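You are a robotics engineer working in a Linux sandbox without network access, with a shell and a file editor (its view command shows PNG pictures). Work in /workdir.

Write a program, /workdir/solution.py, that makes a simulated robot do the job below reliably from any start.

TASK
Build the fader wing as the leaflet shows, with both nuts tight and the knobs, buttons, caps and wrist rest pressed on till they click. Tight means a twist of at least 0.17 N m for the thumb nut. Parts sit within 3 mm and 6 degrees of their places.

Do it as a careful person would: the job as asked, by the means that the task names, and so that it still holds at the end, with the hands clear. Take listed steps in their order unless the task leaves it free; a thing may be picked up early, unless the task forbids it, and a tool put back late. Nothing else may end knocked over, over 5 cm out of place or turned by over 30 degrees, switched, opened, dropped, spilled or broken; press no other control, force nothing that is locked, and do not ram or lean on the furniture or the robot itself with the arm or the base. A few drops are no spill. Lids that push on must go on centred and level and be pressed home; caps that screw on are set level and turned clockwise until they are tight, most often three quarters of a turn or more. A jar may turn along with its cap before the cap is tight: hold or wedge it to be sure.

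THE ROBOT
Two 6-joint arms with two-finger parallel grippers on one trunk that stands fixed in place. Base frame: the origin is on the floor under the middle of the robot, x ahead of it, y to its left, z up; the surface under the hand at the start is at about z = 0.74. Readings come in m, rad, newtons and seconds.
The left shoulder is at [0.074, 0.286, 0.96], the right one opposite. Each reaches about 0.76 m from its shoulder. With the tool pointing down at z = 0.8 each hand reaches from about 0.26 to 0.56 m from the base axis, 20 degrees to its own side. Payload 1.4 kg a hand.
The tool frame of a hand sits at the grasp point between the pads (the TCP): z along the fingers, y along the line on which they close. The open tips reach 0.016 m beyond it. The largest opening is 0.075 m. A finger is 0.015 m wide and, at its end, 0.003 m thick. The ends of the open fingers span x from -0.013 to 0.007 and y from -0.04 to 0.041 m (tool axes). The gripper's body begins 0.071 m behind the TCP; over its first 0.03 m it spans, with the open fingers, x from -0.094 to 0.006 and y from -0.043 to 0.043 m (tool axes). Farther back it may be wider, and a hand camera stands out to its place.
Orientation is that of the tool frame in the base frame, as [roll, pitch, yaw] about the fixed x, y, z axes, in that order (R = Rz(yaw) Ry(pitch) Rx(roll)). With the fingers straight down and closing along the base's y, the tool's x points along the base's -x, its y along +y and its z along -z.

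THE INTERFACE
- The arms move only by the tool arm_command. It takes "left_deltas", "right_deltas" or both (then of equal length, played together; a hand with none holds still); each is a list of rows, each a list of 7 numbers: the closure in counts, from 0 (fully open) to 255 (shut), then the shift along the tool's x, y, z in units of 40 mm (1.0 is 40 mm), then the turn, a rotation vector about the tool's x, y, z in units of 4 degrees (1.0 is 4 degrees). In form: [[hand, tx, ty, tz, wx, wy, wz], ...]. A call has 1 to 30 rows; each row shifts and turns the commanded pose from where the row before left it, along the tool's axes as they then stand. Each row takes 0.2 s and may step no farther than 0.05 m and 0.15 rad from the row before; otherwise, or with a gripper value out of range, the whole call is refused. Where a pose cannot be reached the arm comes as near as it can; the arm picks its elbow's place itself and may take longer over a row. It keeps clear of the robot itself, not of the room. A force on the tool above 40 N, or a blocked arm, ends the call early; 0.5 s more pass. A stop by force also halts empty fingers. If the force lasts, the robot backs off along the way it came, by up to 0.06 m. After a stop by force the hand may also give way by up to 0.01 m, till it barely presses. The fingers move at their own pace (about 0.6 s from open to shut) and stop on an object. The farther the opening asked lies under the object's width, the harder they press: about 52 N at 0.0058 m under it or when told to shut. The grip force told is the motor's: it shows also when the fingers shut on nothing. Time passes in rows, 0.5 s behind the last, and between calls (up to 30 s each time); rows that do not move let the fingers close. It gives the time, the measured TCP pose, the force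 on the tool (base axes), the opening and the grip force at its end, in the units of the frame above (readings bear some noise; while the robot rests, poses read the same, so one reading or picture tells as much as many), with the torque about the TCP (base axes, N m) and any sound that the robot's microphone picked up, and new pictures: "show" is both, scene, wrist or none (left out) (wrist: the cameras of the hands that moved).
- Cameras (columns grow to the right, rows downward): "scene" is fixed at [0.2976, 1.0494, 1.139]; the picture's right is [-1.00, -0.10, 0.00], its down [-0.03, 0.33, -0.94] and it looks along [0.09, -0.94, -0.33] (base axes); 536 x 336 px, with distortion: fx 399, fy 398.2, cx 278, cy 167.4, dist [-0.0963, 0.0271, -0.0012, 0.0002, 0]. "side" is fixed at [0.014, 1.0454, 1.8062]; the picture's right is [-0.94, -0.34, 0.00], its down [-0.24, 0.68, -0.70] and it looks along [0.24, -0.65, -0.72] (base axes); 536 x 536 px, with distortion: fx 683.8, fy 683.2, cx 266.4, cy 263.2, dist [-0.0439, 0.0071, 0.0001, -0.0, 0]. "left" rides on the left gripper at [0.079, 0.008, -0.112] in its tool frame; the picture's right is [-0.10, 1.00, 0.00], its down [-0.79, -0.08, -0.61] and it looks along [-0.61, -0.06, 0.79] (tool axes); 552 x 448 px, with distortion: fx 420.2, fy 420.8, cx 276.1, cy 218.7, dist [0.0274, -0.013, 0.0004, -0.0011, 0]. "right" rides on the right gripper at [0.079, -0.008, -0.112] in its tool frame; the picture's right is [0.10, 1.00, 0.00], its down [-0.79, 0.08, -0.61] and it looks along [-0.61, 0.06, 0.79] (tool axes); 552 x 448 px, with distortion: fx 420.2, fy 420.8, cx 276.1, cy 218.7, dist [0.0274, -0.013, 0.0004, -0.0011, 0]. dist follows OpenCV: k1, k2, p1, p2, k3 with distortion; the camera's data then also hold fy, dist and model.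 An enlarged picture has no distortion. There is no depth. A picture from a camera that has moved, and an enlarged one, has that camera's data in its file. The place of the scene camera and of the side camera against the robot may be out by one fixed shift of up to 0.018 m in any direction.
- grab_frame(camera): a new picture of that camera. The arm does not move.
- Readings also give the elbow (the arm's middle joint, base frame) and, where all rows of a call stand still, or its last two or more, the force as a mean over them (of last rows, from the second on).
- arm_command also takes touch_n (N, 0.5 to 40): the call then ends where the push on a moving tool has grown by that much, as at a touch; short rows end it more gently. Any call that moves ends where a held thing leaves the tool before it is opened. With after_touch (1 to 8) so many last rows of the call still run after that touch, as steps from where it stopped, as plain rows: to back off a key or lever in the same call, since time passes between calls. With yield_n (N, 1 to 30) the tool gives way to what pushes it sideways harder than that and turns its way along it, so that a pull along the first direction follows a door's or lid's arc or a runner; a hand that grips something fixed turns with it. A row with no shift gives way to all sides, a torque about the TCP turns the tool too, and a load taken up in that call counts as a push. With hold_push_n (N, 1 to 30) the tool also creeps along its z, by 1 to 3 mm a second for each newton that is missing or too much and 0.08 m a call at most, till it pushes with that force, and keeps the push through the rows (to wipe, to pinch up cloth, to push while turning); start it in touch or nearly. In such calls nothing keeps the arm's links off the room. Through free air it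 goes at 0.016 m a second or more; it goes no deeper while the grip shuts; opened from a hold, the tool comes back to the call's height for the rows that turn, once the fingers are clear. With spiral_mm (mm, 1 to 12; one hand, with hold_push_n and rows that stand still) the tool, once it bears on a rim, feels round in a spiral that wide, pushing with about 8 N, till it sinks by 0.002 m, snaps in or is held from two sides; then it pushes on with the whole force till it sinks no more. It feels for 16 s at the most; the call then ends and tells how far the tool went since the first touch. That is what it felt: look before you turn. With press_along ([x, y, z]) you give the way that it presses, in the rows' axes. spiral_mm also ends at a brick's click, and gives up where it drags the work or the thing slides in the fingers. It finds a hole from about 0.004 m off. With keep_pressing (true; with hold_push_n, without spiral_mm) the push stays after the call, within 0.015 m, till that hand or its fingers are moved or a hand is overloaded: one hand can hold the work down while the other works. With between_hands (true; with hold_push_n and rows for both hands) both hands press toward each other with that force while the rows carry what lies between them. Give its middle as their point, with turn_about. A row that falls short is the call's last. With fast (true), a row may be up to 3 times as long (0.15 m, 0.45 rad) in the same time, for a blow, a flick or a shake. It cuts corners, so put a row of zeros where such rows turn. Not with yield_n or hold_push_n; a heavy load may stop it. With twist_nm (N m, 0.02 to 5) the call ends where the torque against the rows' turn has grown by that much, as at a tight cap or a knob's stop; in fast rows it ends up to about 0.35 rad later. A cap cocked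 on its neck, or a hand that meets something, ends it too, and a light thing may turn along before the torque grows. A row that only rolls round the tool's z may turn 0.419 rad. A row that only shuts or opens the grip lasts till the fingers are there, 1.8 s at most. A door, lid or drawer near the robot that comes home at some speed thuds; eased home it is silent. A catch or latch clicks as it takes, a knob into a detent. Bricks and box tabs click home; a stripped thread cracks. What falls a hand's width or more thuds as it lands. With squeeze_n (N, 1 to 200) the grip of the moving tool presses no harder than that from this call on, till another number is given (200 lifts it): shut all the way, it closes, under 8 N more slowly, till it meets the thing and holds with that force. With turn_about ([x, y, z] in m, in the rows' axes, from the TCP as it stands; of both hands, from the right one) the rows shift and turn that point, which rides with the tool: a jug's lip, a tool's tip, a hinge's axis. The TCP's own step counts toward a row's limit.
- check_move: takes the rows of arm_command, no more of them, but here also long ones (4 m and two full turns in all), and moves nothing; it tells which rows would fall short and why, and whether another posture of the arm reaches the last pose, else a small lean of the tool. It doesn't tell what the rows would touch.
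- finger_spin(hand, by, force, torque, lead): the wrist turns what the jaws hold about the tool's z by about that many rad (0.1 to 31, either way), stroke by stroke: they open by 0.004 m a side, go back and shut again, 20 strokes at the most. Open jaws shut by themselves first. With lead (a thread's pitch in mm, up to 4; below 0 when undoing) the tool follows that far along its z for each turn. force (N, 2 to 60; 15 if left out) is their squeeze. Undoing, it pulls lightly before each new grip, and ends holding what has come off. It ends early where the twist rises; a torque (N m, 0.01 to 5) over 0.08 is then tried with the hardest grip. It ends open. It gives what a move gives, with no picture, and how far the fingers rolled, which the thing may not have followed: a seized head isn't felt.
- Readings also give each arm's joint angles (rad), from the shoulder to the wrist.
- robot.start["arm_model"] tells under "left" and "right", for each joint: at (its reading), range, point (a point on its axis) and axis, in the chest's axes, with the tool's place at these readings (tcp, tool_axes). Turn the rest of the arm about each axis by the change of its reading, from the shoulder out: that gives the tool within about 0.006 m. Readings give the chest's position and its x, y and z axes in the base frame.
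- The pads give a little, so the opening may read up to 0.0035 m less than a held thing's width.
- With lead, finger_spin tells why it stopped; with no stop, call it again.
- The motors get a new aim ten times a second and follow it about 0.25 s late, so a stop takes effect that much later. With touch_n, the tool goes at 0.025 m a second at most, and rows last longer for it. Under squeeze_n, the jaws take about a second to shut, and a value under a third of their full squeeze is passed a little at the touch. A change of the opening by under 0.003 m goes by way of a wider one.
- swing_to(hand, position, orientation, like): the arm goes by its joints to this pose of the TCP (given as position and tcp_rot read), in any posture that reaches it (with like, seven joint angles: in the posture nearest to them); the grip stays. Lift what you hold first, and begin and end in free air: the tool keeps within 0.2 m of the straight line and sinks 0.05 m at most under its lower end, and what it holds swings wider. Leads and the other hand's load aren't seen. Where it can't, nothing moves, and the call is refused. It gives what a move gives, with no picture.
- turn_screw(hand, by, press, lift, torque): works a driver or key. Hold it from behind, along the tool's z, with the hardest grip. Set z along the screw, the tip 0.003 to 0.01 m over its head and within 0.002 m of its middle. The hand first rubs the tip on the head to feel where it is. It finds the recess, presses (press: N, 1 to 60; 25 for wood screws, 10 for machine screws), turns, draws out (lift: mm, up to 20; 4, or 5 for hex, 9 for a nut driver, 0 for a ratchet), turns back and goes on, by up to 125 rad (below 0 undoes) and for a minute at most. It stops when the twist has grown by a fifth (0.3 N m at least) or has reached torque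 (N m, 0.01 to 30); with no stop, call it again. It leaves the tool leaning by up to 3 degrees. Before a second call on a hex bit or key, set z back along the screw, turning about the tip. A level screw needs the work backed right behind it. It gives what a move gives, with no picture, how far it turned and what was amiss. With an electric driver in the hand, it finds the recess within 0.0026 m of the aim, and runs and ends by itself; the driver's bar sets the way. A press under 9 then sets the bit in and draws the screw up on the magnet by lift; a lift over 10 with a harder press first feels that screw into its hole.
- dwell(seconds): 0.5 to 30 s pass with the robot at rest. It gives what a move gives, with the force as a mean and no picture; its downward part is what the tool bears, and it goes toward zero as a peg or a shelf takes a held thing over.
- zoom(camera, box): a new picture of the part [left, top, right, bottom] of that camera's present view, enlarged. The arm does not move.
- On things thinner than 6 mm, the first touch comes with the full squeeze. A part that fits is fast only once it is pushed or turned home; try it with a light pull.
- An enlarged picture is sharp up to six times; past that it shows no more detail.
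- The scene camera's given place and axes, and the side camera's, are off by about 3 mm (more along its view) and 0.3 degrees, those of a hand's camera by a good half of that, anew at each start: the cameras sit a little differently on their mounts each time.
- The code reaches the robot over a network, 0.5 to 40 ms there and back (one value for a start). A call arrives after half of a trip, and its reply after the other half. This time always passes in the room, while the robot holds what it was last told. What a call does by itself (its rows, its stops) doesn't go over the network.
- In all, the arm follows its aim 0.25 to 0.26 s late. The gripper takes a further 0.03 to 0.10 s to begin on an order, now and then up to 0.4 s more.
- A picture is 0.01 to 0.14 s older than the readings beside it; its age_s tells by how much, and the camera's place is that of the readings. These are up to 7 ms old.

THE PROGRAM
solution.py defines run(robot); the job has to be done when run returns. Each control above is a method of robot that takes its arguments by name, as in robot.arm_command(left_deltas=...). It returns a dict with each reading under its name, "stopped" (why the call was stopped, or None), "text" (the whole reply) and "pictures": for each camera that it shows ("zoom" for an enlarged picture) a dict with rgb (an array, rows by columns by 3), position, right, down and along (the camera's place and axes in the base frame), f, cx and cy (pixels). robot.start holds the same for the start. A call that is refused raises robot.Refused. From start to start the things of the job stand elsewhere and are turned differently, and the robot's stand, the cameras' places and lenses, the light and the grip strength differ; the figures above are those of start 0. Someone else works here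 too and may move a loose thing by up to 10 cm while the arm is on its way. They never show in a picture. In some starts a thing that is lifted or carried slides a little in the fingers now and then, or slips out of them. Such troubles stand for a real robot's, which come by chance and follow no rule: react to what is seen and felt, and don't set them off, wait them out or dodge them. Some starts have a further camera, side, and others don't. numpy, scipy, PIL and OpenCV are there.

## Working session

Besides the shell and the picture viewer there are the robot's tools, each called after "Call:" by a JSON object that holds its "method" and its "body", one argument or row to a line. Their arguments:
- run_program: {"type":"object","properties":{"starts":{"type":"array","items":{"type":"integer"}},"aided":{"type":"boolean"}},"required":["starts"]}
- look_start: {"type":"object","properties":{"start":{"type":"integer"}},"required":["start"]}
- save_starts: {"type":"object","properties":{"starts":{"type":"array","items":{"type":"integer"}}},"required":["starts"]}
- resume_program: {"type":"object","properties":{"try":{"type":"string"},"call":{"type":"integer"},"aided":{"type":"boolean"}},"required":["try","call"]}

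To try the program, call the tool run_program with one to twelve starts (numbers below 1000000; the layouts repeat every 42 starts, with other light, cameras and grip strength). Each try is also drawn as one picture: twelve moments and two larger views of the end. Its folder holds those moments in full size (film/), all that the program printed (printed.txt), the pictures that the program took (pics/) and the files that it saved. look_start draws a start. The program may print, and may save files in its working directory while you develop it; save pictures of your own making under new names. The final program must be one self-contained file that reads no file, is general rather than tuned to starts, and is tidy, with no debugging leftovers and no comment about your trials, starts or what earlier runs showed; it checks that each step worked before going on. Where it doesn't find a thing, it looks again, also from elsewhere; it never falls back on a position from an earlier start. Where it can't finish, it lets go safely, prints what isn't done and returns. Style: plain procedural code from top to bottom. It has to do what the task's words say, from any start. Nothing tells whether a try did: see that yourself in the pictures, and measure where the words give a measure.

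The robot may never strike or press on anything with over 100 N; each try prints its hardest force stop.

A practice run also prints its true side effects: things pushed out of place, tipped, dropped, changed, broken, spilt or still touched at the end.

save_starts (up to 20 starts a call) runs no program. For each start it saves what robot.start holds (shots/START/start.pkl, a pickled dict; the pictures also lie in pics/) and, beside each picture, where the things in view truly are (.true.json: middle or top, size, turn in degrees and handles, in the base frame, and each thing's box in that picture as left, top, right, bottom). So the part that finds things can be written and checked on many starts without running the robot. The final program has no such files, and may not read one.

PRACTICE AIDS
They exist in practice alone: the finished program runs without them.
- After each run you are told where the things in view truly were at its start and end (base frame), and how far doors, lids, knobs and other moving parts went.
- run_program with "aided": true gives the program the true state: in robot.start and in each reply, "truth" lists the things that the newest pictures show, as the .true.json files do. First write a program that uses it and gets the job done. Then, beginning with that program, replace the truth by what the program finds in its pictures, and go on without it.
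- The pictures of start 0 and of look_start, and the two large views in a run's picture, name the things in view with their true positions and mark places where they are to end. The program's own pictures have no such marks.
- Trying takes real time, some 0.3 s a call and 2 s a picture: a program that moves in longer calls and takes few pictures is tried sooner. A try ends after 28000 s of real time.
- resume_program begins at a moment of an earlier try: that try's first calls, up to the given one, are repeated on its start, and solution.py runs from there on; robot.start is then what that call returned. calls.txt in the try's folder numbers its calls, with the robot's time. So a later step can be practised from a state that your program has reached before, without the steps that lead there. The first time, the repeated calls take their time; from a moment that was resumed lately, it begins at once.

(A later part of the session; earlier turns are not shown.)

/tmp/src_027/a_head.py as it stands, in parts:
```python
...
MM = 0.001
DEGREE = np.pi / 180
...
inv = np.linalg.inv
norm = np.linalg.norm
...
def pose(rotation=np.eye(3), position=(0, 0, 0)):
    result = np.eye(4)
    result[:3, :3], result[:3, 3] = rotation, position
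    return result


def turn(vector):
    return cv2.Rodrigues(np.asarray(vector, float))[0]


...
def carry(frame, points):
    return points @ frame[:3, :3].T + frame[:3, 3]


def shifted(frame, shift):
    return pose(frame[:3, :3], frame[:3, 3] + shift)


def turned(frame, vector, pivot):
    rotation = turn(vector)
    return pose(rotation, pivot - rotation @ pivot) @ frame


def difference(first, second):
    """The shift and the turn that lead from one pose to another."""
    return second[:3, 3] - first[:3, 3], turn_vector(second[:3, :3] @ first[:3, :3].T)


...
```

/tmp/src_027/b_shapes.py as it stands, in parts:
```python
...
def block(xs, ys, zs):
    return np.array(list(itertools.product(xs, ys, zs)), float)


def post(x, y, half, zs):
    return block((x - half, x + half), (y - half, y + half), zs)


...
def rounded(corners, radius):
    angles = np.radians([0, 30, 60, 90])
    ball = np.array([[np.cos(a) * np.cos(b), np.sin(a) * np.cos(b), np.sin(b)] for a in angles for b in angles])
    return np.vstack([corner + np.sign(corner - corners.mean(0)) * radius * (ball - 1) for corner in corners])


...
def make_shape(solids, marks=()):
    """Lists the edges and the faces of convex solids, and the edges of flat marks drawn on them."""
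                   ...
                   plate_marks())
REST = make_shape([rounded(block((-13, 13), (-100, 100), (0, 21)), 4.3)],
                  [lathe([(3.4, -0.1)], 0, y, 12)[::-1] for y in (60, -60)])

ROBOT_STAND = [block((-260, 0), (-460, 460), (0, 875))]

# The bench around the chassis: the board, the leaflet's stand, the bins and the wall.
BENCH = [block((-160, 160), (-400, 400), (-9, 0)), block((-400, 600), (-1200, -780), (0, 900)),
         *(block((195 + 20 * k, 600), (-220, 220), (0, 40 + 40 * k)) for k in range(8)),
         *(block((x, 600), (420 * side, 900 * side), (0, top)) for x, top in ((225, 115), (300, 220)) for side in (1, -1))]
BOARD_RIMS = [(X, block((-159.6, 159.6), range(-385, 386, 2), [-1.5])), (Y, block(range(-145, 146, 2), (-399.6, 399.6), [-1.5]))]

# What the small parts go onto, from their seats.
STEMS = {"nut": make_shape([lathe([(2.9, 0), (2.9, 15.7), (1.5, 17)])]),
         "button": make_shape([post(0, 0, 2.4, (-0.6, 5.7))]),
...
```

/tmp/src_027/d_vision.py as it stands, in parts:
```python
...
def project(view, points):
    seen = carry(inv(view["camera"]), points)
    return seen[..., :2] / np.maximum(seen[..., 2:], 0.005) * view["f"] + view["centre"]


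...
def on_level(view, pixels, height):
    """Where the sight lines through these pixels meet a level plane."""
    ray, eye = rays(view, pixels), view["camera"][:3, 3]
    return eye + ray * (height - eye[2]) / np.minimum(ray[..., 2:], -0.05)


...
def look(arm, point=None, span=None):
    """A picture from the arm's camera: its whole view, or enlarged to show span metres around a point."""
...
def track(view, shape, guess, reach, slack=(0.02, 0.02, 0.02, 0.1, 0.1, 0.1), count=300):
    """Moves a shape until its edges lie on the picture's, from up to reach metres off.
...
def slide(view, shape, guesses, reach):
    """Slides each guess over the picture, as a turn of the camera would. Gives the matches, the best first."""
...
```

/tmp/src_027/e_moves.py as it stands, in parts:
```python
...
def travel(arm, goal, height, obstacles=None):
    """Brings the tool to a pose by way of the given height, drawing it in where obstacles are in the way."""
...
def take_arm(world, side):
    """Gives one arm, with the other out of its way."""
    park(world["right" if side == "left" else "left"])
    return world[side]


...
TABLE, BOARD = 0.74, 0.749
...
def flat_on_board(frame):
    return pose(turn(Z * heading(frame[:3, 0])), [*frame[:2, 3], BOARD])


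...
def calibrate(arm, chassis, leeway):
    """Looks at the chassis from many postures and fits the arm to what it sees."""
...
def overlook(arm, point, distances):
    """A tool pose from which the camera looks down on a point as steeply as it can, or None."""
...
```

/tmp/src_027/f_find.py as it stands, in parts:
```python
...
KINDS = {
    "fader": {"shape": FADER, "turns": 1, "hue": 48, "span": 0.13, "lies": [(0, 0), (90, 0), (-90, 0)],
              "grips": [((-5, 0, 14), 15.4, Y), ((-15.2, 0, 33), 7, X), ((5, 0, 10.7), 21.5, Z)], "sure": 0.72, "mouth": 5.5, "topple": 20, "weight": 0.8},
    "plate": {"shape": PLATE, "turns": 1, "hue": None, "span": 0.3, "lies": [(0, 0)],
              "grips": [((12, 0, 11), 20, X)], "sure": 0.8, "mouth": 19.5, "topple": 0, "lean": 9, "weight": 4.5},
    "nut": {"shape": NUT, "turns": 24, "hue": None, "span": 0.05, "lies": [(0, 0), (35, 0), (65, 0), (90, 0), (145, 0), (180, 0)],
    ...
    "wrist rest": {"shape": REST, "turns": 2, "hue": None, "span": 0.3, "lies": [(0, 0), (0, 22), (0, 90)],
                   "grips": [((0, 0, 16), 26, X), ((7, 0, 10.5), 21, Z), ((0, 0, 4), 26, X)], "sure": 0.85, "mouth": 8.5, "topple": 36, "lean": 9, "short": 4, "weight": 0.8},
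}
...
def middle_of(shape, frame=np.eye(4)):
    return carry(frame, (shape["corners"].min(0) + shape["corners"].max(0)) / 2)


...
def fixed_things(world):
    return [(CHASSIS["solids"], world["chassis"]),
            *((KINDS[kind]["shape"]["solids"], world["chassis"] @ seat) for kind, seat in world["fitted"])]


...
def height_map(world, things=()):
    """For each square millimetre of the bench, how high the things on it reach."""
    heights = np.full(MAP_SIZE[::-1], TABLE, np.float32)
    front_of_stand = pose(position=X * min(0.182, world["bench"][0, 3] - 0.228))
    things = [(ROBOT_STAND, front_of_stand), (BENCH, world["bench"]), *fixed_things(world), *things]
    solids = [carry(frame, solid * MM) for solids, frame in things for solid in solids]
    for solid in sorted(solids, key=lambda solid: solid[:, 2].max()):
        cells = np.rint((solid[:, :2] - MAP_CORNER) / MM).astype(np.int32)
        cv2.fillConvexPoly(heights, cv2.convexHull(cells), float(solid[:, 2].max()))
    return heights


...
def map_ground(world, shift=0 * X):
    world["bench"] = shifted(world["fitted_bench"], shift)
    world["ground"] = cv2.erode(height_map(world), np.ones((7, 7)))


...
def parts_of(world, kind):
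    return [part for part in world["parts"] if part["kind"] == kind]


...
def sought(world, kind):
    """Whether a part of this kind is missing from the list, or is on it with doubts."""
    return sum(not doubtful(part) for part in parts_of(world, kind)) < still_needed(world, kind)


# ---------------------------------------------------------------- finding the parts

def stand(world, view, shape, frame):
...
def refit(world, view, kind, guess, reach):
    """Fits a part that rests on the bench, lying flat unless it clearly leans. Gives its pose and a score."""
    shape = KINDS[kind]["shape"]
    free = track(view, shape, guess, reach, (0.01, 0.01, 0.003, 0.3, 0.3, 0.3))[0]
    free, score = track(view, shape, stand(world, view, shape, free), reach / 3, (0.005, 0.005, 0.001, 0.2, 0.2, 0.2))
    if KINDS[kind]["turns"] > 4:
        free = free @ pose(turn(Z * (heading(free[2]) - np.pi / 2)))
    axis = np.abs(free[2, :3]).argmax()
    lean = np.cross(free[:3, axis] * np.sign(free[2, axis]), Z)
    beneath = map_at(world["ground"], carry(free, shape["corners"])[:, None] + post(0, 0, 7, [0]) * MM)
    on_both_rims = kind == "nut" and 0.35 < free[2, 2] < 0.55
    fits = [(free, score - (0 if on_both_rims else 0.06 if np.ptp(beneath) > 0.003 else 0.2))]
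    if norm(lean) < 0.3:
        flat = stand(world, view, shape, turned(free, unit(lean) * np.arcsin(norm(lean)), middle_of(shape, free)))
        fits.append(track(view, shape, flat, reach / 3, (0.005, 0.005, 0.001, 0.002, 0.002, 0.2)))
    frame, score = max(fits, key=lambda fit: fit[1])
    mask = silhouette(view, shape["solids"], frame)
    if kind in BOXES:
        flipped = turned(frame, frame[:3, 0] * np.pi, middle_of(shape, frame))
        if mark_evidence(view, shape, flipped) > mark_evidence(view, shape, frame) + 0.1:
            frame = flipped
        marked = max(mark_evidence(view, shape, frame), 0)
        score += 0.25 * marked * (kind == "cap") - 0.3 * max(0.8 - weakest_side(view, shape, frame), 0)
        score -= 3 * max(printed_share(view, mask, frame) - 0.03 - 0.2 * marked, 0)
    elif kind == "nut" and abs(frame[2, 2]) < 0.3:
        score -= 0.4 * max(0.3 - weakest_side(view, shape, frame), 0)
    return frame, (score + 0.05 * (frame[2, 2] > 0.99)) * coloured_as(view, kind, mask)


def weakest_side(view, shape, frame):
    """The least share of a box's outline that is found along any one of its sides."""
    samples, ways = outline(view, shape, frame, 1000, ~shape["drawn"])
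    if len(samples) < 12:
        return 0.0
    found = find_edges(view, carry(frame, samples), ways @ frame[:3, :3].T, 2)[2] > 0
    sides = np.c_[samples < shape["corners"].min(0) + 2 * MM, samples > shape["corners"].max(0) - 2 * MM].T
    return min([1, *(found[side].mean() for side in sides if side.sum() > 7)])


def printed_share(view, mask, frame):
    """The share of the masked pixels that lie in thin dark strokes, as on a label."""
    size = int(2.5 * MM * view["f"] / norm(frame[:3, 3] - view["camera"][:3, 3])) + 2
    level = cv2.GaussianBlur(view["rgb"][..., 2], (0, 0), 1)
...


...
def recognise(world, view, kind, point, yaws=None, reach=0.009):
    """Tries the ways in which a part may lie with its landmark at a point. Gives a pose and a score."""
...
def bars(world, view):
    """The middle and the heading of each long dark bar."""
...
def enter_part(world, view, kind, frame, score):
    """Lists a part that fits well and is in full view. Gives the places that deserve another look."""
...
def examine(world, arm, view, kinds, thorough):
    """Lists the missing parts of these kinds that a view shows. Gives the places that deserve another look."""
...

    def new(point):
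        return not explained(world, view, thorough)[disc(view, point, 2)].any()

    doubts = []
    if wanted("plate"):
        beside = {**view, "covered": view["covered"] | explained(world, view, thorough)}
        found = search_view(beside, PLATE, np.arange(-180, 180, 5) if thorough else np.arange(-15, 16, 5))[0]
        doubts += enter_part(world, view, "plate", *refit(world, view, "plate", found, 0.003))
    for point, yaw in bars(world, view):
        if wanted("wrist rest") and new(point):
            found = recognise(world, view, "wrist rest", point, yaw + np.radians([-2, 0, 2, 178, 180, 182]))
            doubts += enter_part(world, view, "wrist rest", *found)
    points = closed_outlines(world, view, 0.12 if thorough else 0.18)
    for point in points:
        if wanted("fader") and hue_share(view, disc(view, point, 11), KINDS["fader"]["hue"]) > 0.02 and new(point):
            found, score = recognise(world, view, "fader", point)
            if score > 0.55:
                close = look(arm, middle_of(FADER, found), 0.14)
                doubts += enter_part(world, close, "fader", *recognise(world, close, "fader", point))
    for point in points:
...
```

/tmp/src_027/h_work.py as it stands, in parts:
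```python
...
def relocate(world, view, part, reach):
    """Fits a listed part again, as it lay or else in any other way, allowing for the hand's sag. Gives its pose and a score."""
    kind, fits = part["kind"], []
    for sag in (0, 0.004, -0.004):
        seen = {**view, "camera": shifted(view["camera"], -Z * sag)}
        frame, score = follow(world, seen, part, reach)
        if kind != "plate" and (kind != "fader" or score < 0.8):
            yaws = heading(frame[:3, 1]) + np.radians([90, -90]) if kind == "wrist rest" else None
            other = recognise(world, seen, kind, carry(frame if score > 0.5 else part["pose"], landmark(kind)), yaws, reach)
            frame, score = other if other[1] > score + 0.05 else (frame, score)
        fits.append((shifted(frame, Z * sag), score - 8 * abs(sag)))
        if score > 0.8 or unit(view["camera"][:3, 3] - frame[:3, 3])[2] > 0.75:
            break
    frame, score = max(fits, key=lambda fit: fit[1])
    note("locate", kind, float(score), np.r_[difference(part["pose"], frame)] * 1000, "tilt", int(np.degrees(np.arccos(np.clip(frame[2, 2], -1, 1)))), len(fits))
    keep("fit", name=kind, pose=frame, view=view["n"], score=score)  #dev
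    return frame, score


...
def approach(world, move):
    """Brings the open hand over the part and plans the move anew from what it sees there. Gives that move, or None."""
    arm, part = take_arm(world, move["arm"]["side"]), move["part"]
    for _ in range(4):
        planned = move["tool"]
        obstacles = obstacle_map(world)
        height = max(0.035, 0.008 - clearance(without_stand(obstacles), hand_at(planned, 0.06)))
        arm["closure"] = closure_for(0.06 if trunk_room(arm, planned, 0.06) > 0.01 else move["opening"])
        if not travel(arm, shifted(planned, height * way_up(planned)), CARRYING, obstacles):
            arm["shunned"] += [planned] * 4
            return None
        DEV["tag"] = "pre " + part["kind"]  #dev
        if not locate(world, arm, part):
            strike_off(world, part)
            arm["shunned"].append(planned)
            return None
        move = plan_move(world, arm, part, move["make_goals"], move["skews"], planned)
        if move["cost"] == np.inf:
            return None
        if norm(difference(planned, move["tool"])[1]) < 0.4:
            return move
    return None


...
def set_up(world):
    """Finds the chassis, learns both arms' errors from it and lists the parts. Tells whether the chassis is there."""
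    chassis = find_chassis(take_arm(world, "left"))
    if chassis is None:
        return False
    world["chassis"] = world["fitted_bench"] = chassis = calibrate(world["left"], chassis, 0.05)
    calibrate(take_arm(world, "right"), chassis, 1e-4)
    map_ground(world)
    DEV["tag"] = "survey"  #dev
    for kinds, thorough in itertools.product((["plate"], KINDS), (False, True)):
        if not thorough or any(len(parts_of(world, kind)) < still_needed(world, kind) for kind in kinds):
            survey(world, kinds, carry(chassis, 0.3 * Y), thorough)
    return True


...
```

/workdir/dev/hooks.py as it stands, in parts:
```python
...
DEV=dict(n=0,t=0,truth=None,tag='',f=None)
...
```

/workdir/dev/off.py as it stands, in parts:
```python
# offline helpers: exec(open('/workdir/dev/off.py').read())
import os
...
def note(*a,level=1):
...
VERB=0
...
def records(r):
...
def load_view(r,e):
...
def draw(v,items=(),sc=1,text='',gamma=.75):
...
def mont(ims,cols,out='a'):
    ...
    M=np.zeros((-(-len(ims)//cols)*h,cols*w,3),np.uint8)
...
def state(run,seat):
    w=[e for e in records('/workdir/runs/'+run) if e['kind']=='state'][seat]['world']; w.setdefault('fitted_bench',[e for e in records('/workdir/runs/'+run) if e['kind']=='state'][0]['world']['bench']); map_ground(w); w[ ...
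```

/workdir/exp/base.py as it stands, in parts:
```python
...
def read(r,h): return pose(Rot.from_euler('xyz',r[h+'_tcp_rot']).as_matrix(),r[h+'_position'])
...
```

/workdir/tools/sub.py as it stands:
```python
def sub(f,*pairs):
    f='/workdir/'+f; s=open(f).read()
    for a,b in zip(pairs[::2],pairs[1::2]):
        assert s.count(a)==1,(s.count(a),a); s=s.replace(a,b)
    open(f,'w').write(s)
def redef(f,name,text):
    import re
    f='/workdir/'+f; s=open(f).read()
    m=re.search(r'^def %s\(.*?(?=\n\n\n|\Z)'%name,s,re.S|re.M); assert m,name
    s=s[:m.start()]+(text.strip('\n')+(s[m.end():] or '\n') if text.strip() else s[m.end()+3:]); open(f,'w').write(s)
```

View /workdir/view/a.png

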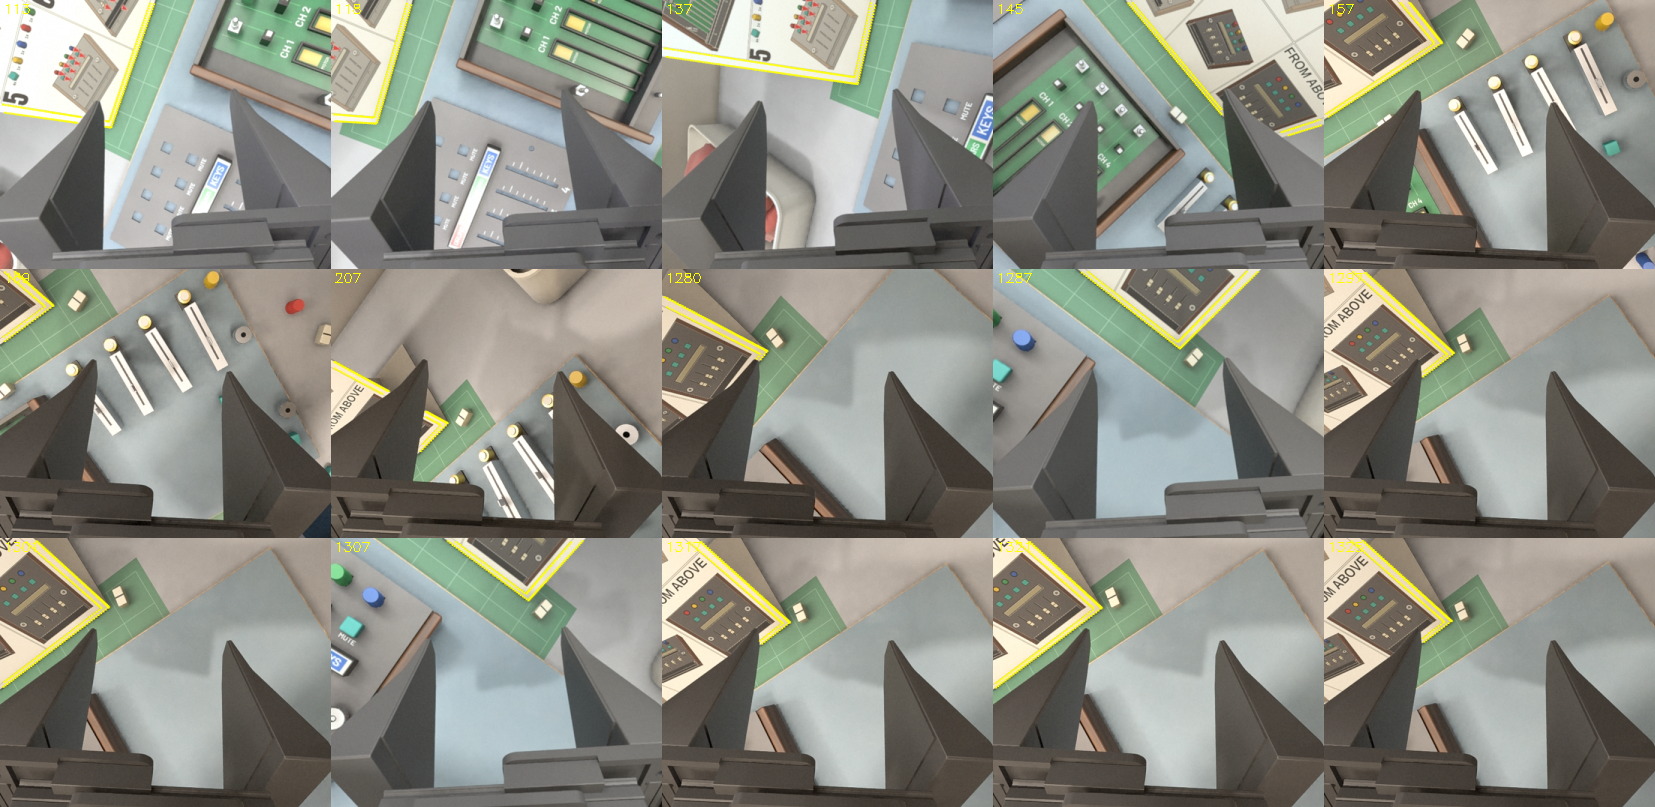

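```bash
cd /workdir && cat > /tmp/e1.py <<'E'
exec(open('/workdir/tools/sub.py').read())
sub('src/b_shapes.py',
'''REST = make_shape([rounded(block((-13, 13), (-100, 100), (0, 21)), 4.3)],''',
'''REST = make_shape([block((-13, 13), (-100, 100), (0, 11.3)), rounded(block((-12.9, 12.9), (-100, 100), (11.2, 21.3)), 4)],''',
'''ROBOT_STAND = [block((-260, 0), (-460, 460), (0, 875))]

# The bench around the chassis: the board, the leaflet's stand, the bins and the wall.
BENCH = [block((-160, 160), (-400, 400), (-9, 0)), block((-400, 600), (-1200, -780), (0, 900)),
         *(block((195 + 20 * k, 600), (-220, 220), (0, 40 + 40 * k)) for k in range(8)),
''',
'''ROBOT_STAND = [block((-260, 0), (-460, 460), (0, 875))]

# The leaflet with its printed frame, and the room that its stand takes, from its lower right corner.
LEAFLET = make_shape([block((0, 0.2), (0, 418), (0, 300)) @ turn(-30 * DEGREE * Y) - 4 * Z],
                     [block([-0.1], (8.2, 409.8), (6.2, 293.8))[[0, 1, 3, 2]] @ turn(-30 * DEGREE * Y) - 4 * Z])
LEAFLET_STAND = [block((5 * k - 3, 400), (-3, 421), (0, 6 + 9 * k)) for k in range(32)]

# The bench around the chassis: the board, the wall and the bins.
BENCH = [block((-160, 160), (-400, 400), (-9, 0)), block((-400, 600), (-1200, -780), (0, 900)),
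''')
sub('src/f_find.py',
'''    things = [(ROBOT_STAND, front_of_stand), (BENCH, world["bench"]), *fixed_things(world), *things]
''',
'''    things = [(ROBOT_STAND, front_of_stand), (BENCH, world["bench"]), (LEAFLET_STAND, world["leaflet"]), *fixed_things(world), *things]
''',
'''        score -= 3 * max(printed_share(view, mask, frame) - 0.03 - 0.2 * marked, 0)
''',
'''        score -= 3 * max(printed_share(view, mask, frame) - 0.03 - 0.2 * marked, 0) * (kind != "wrist rest")
''',
'''def weakest_side(view, shape, frame):''',
'''def refit_lengthwise(world, view, kind, guess):
    """Fits a long part, which looks much the same when it is shifted along itself. Gives its pose and a score."""
    fits = [(*refit(world, view, kind, guess @ pose(position=Y * shift * MM), 0.003), abs(shift)) for shift in KINDS[kind]["alike"]]
    return max(fits, key=lambda fit: fit[1] - 0.0003 * fit[2])[:2]


def weakest_side(view, shape, frame):''',
'''*refit(world, view, "plate", found, 0.003))''','''*refit_lengthwise(world, view, "plate", found))''',
'''yaw + np.radians([-2, 0, 2, 178, 180, 182]))
            doubts += enter_part(world, view, "wrist rest", *found)''',
'''yaw + np.radians([-2, 0, 2, 178, 180, 182]))[0]
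            doubts += enter_part(world, view, "wrist rest", *refit_lengthwise(world, view, "wrist rest", found))''',
'''"mouth": 19.5, "topple": 0, "lean": 9, "weight": 4.5}''','''"mouth": 19.5, "topple": 0, "lean": 9, "weight": 4.5, "alike": range(-108, 109, 36)}''',
'''"mouth": 8.5, "topple": 36, "lean": 9, "short": 4, "weight": 0.8}''','''"mouth": 11.5, "topple": 36, "lean": 9, "short": 4, "weight": 0.8, "alike": range(-50, 51, 5)}''',
'''# ---------------------------------------------------------------- finding the parts
''',
'''def sight_leaflet(world, view):
    """Maps the leaflet's stand from a view of its corner."""
    guesses = [world["leaflet"] @ pose(turn(Z * yaw), shift) for yaw in np.linspace(-0.15, 0.15, 11)
               for shift in block(*[(-0.04, 0, 0.04)] * 2, [0])]
    guesses = [flat_on_board(pose(guess[:3, :3], on_level(view, project(view, guess[:3, 3]), BOARD)))
               for guess in slide(view, LEAFLET, guesses, 0.025)[:12]]
    seen, score = max((track(view, LEAFLET, guess, 0.004, (0.01, 0.01, 0.001, 0.002, 0.002, 0.1)) for guess in guesses),
                      key=lambda fit: fit[1])
    note("leaflet", float(score), np.r_[difference(world["leaflet"], seen)] * 1000)
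    if score > 0.75:
        world["leaflet"] = flat_on_board(seen)


# ---------------------------------------------------------------- finding the parts
''')
sub('src/h_work.py',
'''        fits.append((shifted(frame, Z * sag), score - 8 * abs(sag)))
''',
'''        if "alike" in KINDS[kind]:
            frame, score = refit_lengthwise(world, seen, kind, frame)
        fits.append((shifted(frame, Z * sag), score - 8 * abs(sag)))
''',
'''        if norm(difference(planned, move["tool"])[1]) < 0.4:
            return move
''',
'''        if (norm(difference(planned, move["tool"]), axis=1) < (0.025, 0.4)).all():
            return move
''',
'''    calibrate(take_arm(world, "right"), chassis, 1e-4)
    map_ground(world)
''',
'''    world["leaflet"] = chassis @ pose(position=(0.21, -0.215, 0))
    arm = take_arm(world, "right")
    calibrate(arm, chassis, 1e-4)
    tool = overlook(arm, world["leaflet"][:3, 3], [0.33, 0.29, 0.37])
    if tool is not None and travel(arm, tool, BOARD + 0.13):
        DEV["tag"] = "leaflet"  #dev
        sight_leaflet(world, look(arm))
    map_ground(world)
''')
sub('dev/off.py',"map_ground(w); w['assembly']","w.setdefault('leaflet',w['fitted_bench']@pose(position=(.21,-.215,0))); map_ground(w); w['assembly']")
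E
python3 /tmp/e1.py && cat > /tmp/t5.py <<'E'
exec(open('/workdir/dev/off.py').read()); VERB=1; np.set_printoptions(precision=1,suppress=True)
ims=[]
for run in sorted(glob.glob('/workdir/runs/02[67]_start*')):
    run=run.split('/')[-1]; w=state(run,0); R=records('/workdir/runs/'+run); L0=w['leaflet']
    E=[e for e in R if e['kind']=='view' and e['tag'] in('survey','again') and e['view']['f']<500]
    e=min(E,key=lambda e:norm(project(e['view'],L0[:3,3])-[276,140])); d=norm(project(e['view'],L0[:3,3])-[276,140])
    if d>170: continue
    v=load_view(run,e); t=time.time(); print(run,int(d),end=' '); sight_leaflet(w,v); ims.append(draw(v,[(LEAFLET,w['leaflet'])],.5,run+' %.1fs'%(time.time()-t)))
mont(ims,6)
E
python3 /tmp/t5.py
```

```text
026_start13 159 leaflet 0.591 [-46.8 -41.9  -0.   -0.    0.  104.5]
026_start44 85 leaflet 0.616 [ 57.5  -8.7   0.   -0.    0.  198.7]
026_start46 109 leaflet 0.848 [10.7 -9.6 -0.   0.1  0.1 85.2]
026_start47 15 leaflet 0.847 [ 27.3 -32.9  -0.   -0.    0.  114.1]
026_start48 12 leaflet 0.996 [-30.7 -14.2   0.   -0.    0.  -80.2]
026_start52 100 leaflet 1.000 [ -7.1   3.7  -0.   -0.   -0.  -11.2]
026_start53 23 leaflet 1.000 [-16.8  -2.4  -0.   -0.4  -0.2 -77.6]
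026_start54 116 leaflet 1.000 [ 68.6 -12.3   0.   -0.1  -0.  238.1]
026_start56 30 leaflet 1.000 [ -7.8  14.6   0.   -0.1  -0.1 -80.1]
026_start58 80 leaflet 0.969 [  3.1  17.2   0.   -0.2  -0.1 -60.7]
026_start59 22 leaflet 0.744 [ 28.8  -0.8   0.    0.   -0.  140.8]
026_start9 107 leaflet 0.982 [41.6 39.   0.   0.   0.  36.2]
027_start103 48 leaflet 1.000 [17.4  8.7  0.  -0.  -0.  23.5]
027_start47 32 leaflet 0.762 [ 27.7 -32.4  -0.    0.   -0.  114.1]
027_start58 79 leaflet 0.969 [  3.7  17.4   0.   -0.2  -0.1 -62.1]
027_start59 92 leaflet 0.852 [-51.9 -44.   -0.   -0.   -0.    1.2]
027_start86 120 leaflet 0.645 [ 60.7  -8.8   0.1  -0.1  -0.  216.3]
027_start88 72 leaflet 0.710 [ 14.5  -7.1   0.    0.1   0.  102.6]
027_start90 137 leaflet 1.000 [-28.9 -15.5   0.   -0.2  -0.1 -76.2]
027_start92 81 leaflet 1.000 [ 30.5  -4.1   0.   -0.1  -0.  143.1]
027_start93 43 leaflet 1.000 [ 3.8 19.6  0.  -0.1 -0.1 32.8]
027_start95 43 leaflet 0.869 [-20.1   1.9   0.1  -0.3   0.1 -82.7]
027_start96 103 leaflet 1.000 [ 68.  -10.4   0.   -0.   -0.  230.2]
027_start98 35 leaflet 0.935 [  8.6  20.1   0.1   0.   -0.  -79.6]
```

View /workdir/view/a.png

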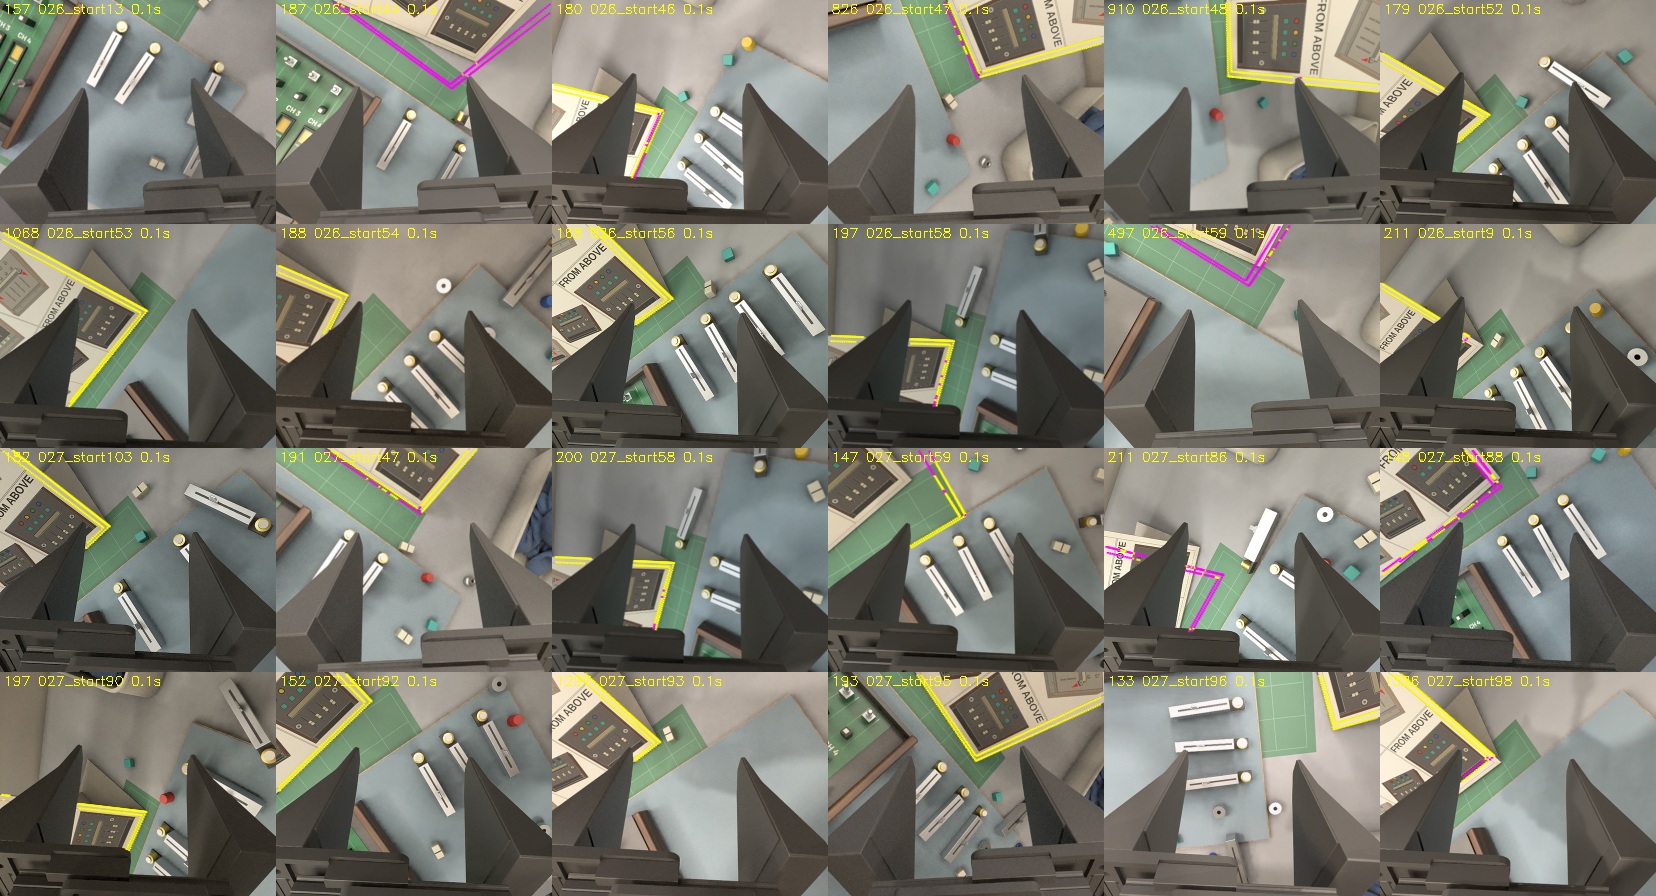

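```bash
cd /workdir && cat > /tmp/e2.py <<'E'
exec(open('/workdir/tools/sub.py').read())
redef('src/f_find.py','sight_leaflet','''
def sight_leaflet(world, view):
    """Maps the leaflet's stand from a view of its corner."""
    guesses = [shifted(turned(world["leaflet"], Z * yaw, carry(world["leaflet"], 0.21 * Y)), shift)
               for yaw in np.linspace(-0.3, 0.3, 31) for shift in block([0], (-0.04, 0, 0.04), [0])]
    guesses = [flat_on_board(pose(guess[:3, :3], on_level(view, project(view, guess[:3, 3]), BOARD) + shift))
               for guess in slide(view, LEAFLET, guesses, 0.025)[:15] for shift in post(0, 0, 3, [0]) * MM]
    seen, score = max((track(view, LEAFLET, guess, 0.004, (0.01, 0.01, 0.002, 0.002, 0.002, 0.1)) for guess in guesses),
                      key=lambda fit: fit[1])
    note("leaflet", float(score), np.r_[difference(world["leaflet"], seen)] * 1000, carry(inv(world["fitted_bench"]) @ seen, 0.209 * Y) * 1000)
    if score > 0.8:
        world["leaflet"] = flat_on_board(seen)
''')
E
python3 /tmp/e2.py; python3 /tmp/t5.py
```

```text
026_start13 159 leaflet 0.611 [ 15.8 -58.2  -0.    0.   -0.    8.6] [224.6 -64.   -0. ]
026_start44 85 leaflet 1.000 [ 68.7 -13.1  -0.2   0.   -0.  247.2] [227.4 -26.3  -0.2]
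026_start46 109 leaflet 1.000 [15.  -7.5 -0.1 -0.1 -0.1 80.1] [208.3 -14.2  -0.2]
026_start47 15 leaflet 1.000 [ 34.2 -34.3  -0.   -0.1   0.1 114. ] [220.5 -41.6  -0. ]
026_start48 12 leaflet 1.000 [-30.9 -14.1   0.3  -0.2   0.  -81.1] [196.1 -20.8   0.3]
026_start52 100 leaflet 1.000 [ -7.1   3.6   0.   -0.   -0.  -11.2] [205.3  -2.3  -0. ]
026_start53 23 leaflet 1.000 [-16.9  -2.4   0.1  -0.4  -0.2 -77.9] [209.3  -8.9  -0. ]
026_start54 116 leaflet 1.000 [ 68.8 -12.3  -0.    0.   -0.  240.5] [228.7 -25.6  -0. ]
026_start56 30 leaflet 1.000 [ -7.7  14.6   0.   -0.   -0.  -79.3] [218.9   8.   -0. ]
026_start58 80 leaflet 0.980 [  3.3  17.2  -0.1  -0.1  -0.1 -59.4] [225.6  10.8  -0.1]
026_start59 22 leaflet 1.000 [ 33.1  -0.7   0.    0.   -0.  141. ] [213.7  -8.7   0. ]
026_start9 107 leaflet 1.000 [ 5.4 20.  -0.1  0.   0.  33.9] [208.3  13.9  -0.1]
027_start103 48 leaflet 1.000 [17.4  8.7  0.1 -0.  -0.  23.7] [222.4   2.8   0.1]
027_start47 32 leaflet 1.000 [ 33.7 -33.2  -0.    0.   -0.  113.7] [220.1 -40.4  -0. ]
027_start58 79 leaflet 0.990 [  3.7  17.4  -0.1  -0.2  -0.1 -61.8] [226.5  11.   -0.1]
027_start59 92 leaflet 1.000 [ 35.6   0.5   0.   -0.1  -0.  143.2] [215.7  -7.6  -0. ]
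027_start86 120 leaflet 1.000 [ 73.2 -14.2  -0.1  -0.1  -0.1 252.4] [230.9 -27.7  -0.1]
027_start88 72 leaflet 1.000 [13.6 -6.7  0.  -0.1 -0.  72.2] [208.5 -13.2  -0. ]
027_start90 137 leaflet 1.000 [-28.8 -15.4  -0.   -0.1  -0.1 -76.3] [197.1 -22.   -0.1]
027_start92 81 leaflet 1.000 [ 30.5  -4.1   0.   -0.   -0.  143.2] [210.7 -12.2   0. ]
027_start93 43 leaflet 1.000 [ 3.9 19.5 -0.   0.   0.  34.6] [206.6  13.4   0. ]
027_start95 43 leaflet 1.000 [-19.8   1.7  -0.   -0.2   0.1 -81. ] [207.1  -4.8  -0.1]
027_start96 103 leaflet 1.000 [ 68.3 -10.4   0.    0.   -0.  233.9] [229.6 -23.7   0. ]
027_start98 35 leaflet 1.000 [ -9.8  14.5  -0.   -0.   -0.  -80.7] [217.2   7.9  -0.1]
```

```bash
cd /workdir && python3 - <<'E'
exec(open('/workdir/tools/sub.py').read())
sub('src/h_work.py','(0.21, -0.215, 0)','(0.213, -0.22, 0)','overlook(arm, world["leaflet"][:3, 3], [0.33, 0.29, 0.37])','overlook(arm, carry(world["leaflet"], 0.015 * X), [0.33, 0.29, 0.37])')
E
cat > /tmp/t6.py <<'E'
exec(open('/workdir/dev/off.py').read()); np.set_printoptions(precision=1,suppress=True)
runs=sorted(glob.glob('/workdir/runs/02[567]_start*'))[int(sys.argv[1])::2]
for run in runs:
    run=run.split('/')[-1]; w=state(run,0); R=records('/workdir/runs/'+run); w['misses']=[]
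    tr=[e for e in R if e['kind']=='view'][0]
    old={k:parts_of(w,k) for k in('plate','wrist rest')}
    w['parts']=[p for p in w['parts'] if p['kind'] not in old]; t=time.time(); c=0
    for e in R:
        if e['kind']=='view' and e['tag']=='survey' and e['view']['f']<500 and any(sought(w,k) for k in old):
            examine(w,None,load_view(run,e),['plate'] if sought(w,'plate') else ['wrist rest'],False); c+=1
    s=run[:3]+run[9:].rjust(4)
    for k in old:
        p=parts_of(w,k)
        if p and old[k]: s+=' | %s %.2f(%.2f) d%s tilt %d(%d)'%(k[:5],p[0]['score'],old[k][0]['score'],((middle_of(KINDS[k]['shape'],p[0]['pose'])-middle_of(KINDS[k]['shape'],old[k][0]['pose']))*1000).round(),np.degrees(np.arccos(min(1,p[0]['pose'][2,2]))),np.degrees(np.arccos(min(1,old[k][0]['pose'][2,2]))))
        else: s+=' | %s NONE'%k
        E=[e for e in R if e['kind']=='view' and e['tag']=='pre '+k]
        if p and E:
            v=load_view(run,E[0]); f,sc=relocate(w,v,p[0],.013); s+=' loc %.2f %s t%d'%(sc,(middle_of(KINDS[k]['shape'],f)-middle_of(KINDS[k]['shape'],p[0]['pose'])).round(3)*1000,np.degrees(np.arccos(min(1,f[2,2]))))
    print(s,'%.0fs'%(time.time()-t),flush=True)
E
(python3 /tmp/t6.py 0 > /tmp/o0 2>&1 & python3 /tmp/t6.py 1 > /tmp/o1 2>&1; wait); sort /tmp/o0 /tmp/o1 | tr -s ' ' | sed 's/\.\([] ]\)/\1/g'
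```

```text
025 0 | plate 0.98(0.98) d[0 0 0] tilt 0(0) loc 1.00 [-1 1 1] t0 | wrist 1.05(1.03) d[ 1 0 -0] tilt 0(0) loc 1.05 [0 1 1] t0 3s
025 1 | plate 0.93(0.93) d[0 0 0] tilt 0(0) loc 0.99 [-1 1 0] t0 | wrist 1.04(1.04) d[ 0 -0 -0] tilt 0(0) loc 1.05 [-0 2 1] t0 3s
025 3 | plate 1.00(1.00) d[0 0 0] tilt 0(0) loc 0.99 [ 1 -1 -0] t0 | wrist 1.05(1.03) d[-0 0 0] tilt 0(0) loc 1.05 [1 1 1] t0 3s
025 7 | plate 1.01(1.01) d[0 0 0] tilt 0(0) loc 0.94 [ 1 0 -1] t0 | wrist 1.05(1.01) d[-0 0 -0] tilt 0(0) loc 1.05 [-0 -1 1] t0 3s
025 9 | plate 0.96(0.96) d[0 0 0] tilt 0(0) loc 0.99 [-0 1 -1] t0 | wrist 1.05(1.04) d[-2 1 -0] tilt 0(0) 6s
025 13 | plate 0.95(0.95) d[0 0 0] tilt 0(0) loc 0.99 [ 0 -0 -1] t0 | wrist 1.05(1.03) d[-0 0 0] tilt 0(0) 2s
025 15 | plate 0.99(0.99) d[0 0 0] tilt 0(0) loc 0.99 [ 0 2 -1] t0 | wrist 1.05(1.04) d[-0 0 0] tilt 0(0) loc 1.05 [-0 1 0] t0 4s
025 44 | plate 0.94(0.94) d[0 0 0] tilt 0(0) loc 1.00 [-1 1 1] t0 | wrist 1.05(1.03) d[ 0 -0 0] tilt 0(0) loc 1.05 [1 3 1] t0 3s
025 50 | plate 0.90(0.90) d[0 0 0] tilt 0(0) loc 0.58 [-9 19 0] t0 | wrist 0.91(1.03) d[ 3 -2 5] tilt 10(0) loc 0.99 [-2 3 -5] t0 3s
025 58 | plate 0.94(0.94) d[0 0 0] tilt 0(0) loc 1.00 [-1 1 1] t0 | wrist 1.05(1.04) d[ 0 -0 0] tilt 0(0) 2s
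025 59 | plate 0.99(0.99) d[0 0 0] tilt 0(0) loc 1.04 [-0 -2 -1] t0 | wrist rest NONE 19s
025 60 | plate 1.00(1.00) d[0 0 0] tilt 0(0) loc 1.00 [-1 -1 0] t0 | wrist 1.05(1.04) d[-0 0 -0] tilt 0(0) loc 1.05 [0 1 0] t0 3s
026 9 | plate 1.00(1.00) d[0 0 0] tilt 0(0) loc 0.53 [ -7 -22 -0] t0 | wrist 0.79(1.04) d[-1 7 6] tilt 7(0) 19s
026 13 | plate 0.96(0.96) d[0 0 0] tilt 0(0) loc 0.99 [ 1 -0 -1] t0 | wrist 1.05(1.03) d[-0 0 0] tilt 0(0) loc 1.05 [ 1 -0 0] t0 2s
026 44 | plate 0.95(0.95) d[0 0 0] tilt 0(0) loc 1.00 [-0 1 1] t0 | wrist 1.05(1.02) d[-0 -0 0] tilt 0(0) 3s
026 46 | plate 0.99(0.99) d[0 0 0] tilt 0(0) loc 1.01 [-0 -0 0] t0 | wrist 1.05(1.04) d[-0 -0 0] tilt 0(0) loc 1.05 [0 2 1] t0 3s
026 47 | plate 0.97(0.97) d[0 0 0] tilt 0(0) loc 1.00 [-1 2 -0] t0 | wrist 1.05(1.05) d[ 0 0 -0] tilt 0(0) 3s
026 48 | plate 1.01(1.01) d[0 0 0] tilt 0(0) loc 0.94 [-1 1 -1] t0 | wrist 0.60(0.91) d[ 1 1 -1] tilt 20(22) loc 0.88 [ 1 -1 1] t21 15s
026 52 | plate 0.94(0.94) d[0 0 0] tilt 0(0) loc 1.00 [1 1 0] t0 | wrist 1.05(1.04) d[-0 0 0] tilt 0(0) loc 1.05 [-0 2 1] t0 3s
026 53 | plate 0.95(0.95) d[0 0 0] tilt 0(0) loc 1.00 [-0 1 -0] t0 | wrist 1.05(1.03) d[ 0 0 -0] tilt 0(0) 2s
026 54 | plate 0.94(0.94) d[0 0 0] tilt 0(0) loc 0.99 [-0 2 1] t0 | wrist 1.05(1.03) d[-0 -0 0] tilt 0(0) 3s
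026 56 | plate 0.95(0.95) d[0 0 0] tilt 0(0) loc 0.99 [0 1 0] t0 | wrist 0.99(0.85) d[ 1 1 -0] tilt 89(89) loc 1.00 [ 1 5 -0] t89 4s
026 58 | plate 0.95(0.95) d[0 0 0] tilt 0(0) loc 1.00 [-1 0 0] t0 | wrist 1.05(1.03) d[-0 -0 0] tilt 0(0) 2s
026 59 | plate 1.00(1.00) d[0 0 0] tilt 0(0) loc 0.43 [-12 -10 -0] t0 | wrist 0.97(0.93) d[ 2 -2 -2] tilt 0(89) 7s
027 47 | plate 1.00(1.00) d[0 0 0] tilt 0(0) loc 1.00 [-1 2 -1] t0 | wrist 1.05(1.05) d[ 0 -0 -0] tilt 0(0) loc 1.05 [-1 1 0] t0 3s
027 58 | plate 0.94(0.94) d[0 0 0] tilt 0(0) loc 1.00 [-1 1 0] t0 | wrist 1.05(1.05) d[ 0 -0 -0] tilt 0(0) loc 1.05 [-0 2 1] t0 4s
027 59 | plate 1.02(1.02) d[0 0 0] tilt 0(0) loc 0.44 [-5 33 -0] t0 | wrist 0.71(0.91) d[3 4 1] tilt 0(19) 18s
027 86 | plate 0.95(0.95) d[0 0 0] tilt 0(0) loc 1.01 [ 1 -1 0] t0 | wrist 1.05(1.05) d[ 0 -0 -0] tilt 0(0) loc 1.05 [2 1 1] t0 3s
027 88 | plate 0.90(0.90) d[0 0 0] tilt 0(0) loc 1.00 [-0 1 0] t0 | wrist 0.87(1.04) d[ 1 -1 2] tilt 90(0) loc 1.05 [-1 4 -2] t0 8s
027 90 | plate 0.95(0.95) d[0 0 0] tilt 0(0) loc 0.99 [-1 -0 -1] t0 | wrist 0.75(0.89) d[-2 -6 4] tilt 4(36) loc 0.73 [ 8 13 -8] t0 21s
027 92 | plate 0.93(0.93) d[0 0 0] tilt 0(0) loc 1.02 [ 1 1 -0] t0 | wrist 1.04(1.01) d[ 0 -0 0] tilt 0(0) loc 1.01 [ 2 -0 0] t0 4s
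027 93 | plate 0.95(0.95) d[0 0 0] tilt 0(0) loc 1.00 [ 0 -1 -0] t0 | wrist 1.05(1.05) d[ 0 -0 -0] tilt 0(0) loc 1.05 [ 1 -2 0] t0 3s
027 95 | plate 0.95(0.95) d[0 0 0] tilt 0(0) loc 1.00 [ 0 0 -0] t0 | wrist 0.77(1.04) d[2 1 8] tilt 10(0) loc 1.05 [-2 1 -8] t0 19s
027 96 | plate 0.96(0.96) d[0 0 0] tilt 0(0) loc 1.00 [0 3 1] t0 | wrist 1.05(1.02) d[ 0 0 -0] tilt 0(0) loc 1.05 [-0 2 1] t0 3s
027 98 | plate 0.94(0.94) d[0 0 0] tilt 0(0) loc 1.01 [-1 0 0] t0 | wrist 0.85(0.84) d[ 13 -43 7] tilt 0(90) loc 0.75 [ 4 -22 0] t4 7s
027 103 | plate 0.96(0.96) d[0 0 0] tilt 0(0) loc 1.00 [-1 0 0] t0 | wrist 1.05(1.02) d[-0 -0 -0] tilt 0(0) loc 1.05 [0 1 1] t0 4s
```

```bash
cd /workdir && cat > /tmp/t7.py <<'E'
exec(open('/workdir/dev/off.py').read()); np.set_printoptions(precision=1,suppress=True)
ims=[]; K='wrist rest'
for run in sys.argv[1:]:
    run=run.replace('_','_start'); w=state(run,0); R=records('/workdir/runs/'+run); w['misses']=[]
    for f in [f for f in R if f['kind']=='part' and f['name']==K and f['view']<240][-1:]:
        e=[e for e in R if e['kind']=='view' and e['n']==f['view']][0]; v=load_view(run,e); T=f['pose']
        a=refit(w,v,K,T,.003); print(run,e['n'],'from old %.2f ws %.2f'%(a[1],weakest_side(v,REST,a[0])),end=' ')
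        for point,yaw in bars(w,v):
            if norm(point[:2]-T[:2,3])<.08:
                b=recognise(w,v,K,point,yaw+np.radians([-2,0,2,178,180,182])); c=refit_lengthwise(w,v,K,b[0]); print('| %.2f %.2f'%(b[1],c[1]),end=' ')
        print(); ims+=[draw(v,[(REST,a[0])],.75,run+' %.2f'%a[1]),draw(v,[(REST,c[0])],.75,'%.2f'%c[1])]
mont(ims,4)
E
python3 /tmp/t7.py 026_9 027_95 027_88 027_98 026_48 027_90
```

```text
026_start9 89 from old 0.77 ws 0.92 | 0.78 0.77 
027_start95 94 from old 0.74 ws 1.00 | 0.77 0.77 
027_start88 88 from old 0.78 ws 1.00 | 0.77 0.62 
027_start98 144 from old 0.68 ws 0.50 | 0.82 0.83 | 0.84 0.85 
026_start48 94 from old 0.51 ws 0.67 | 0.63 0.54 | 0.63 0.60 
027_start90 114 from old 0.43 ws 0.65 | 0.60 0.59 | 0.74 0.75 
```

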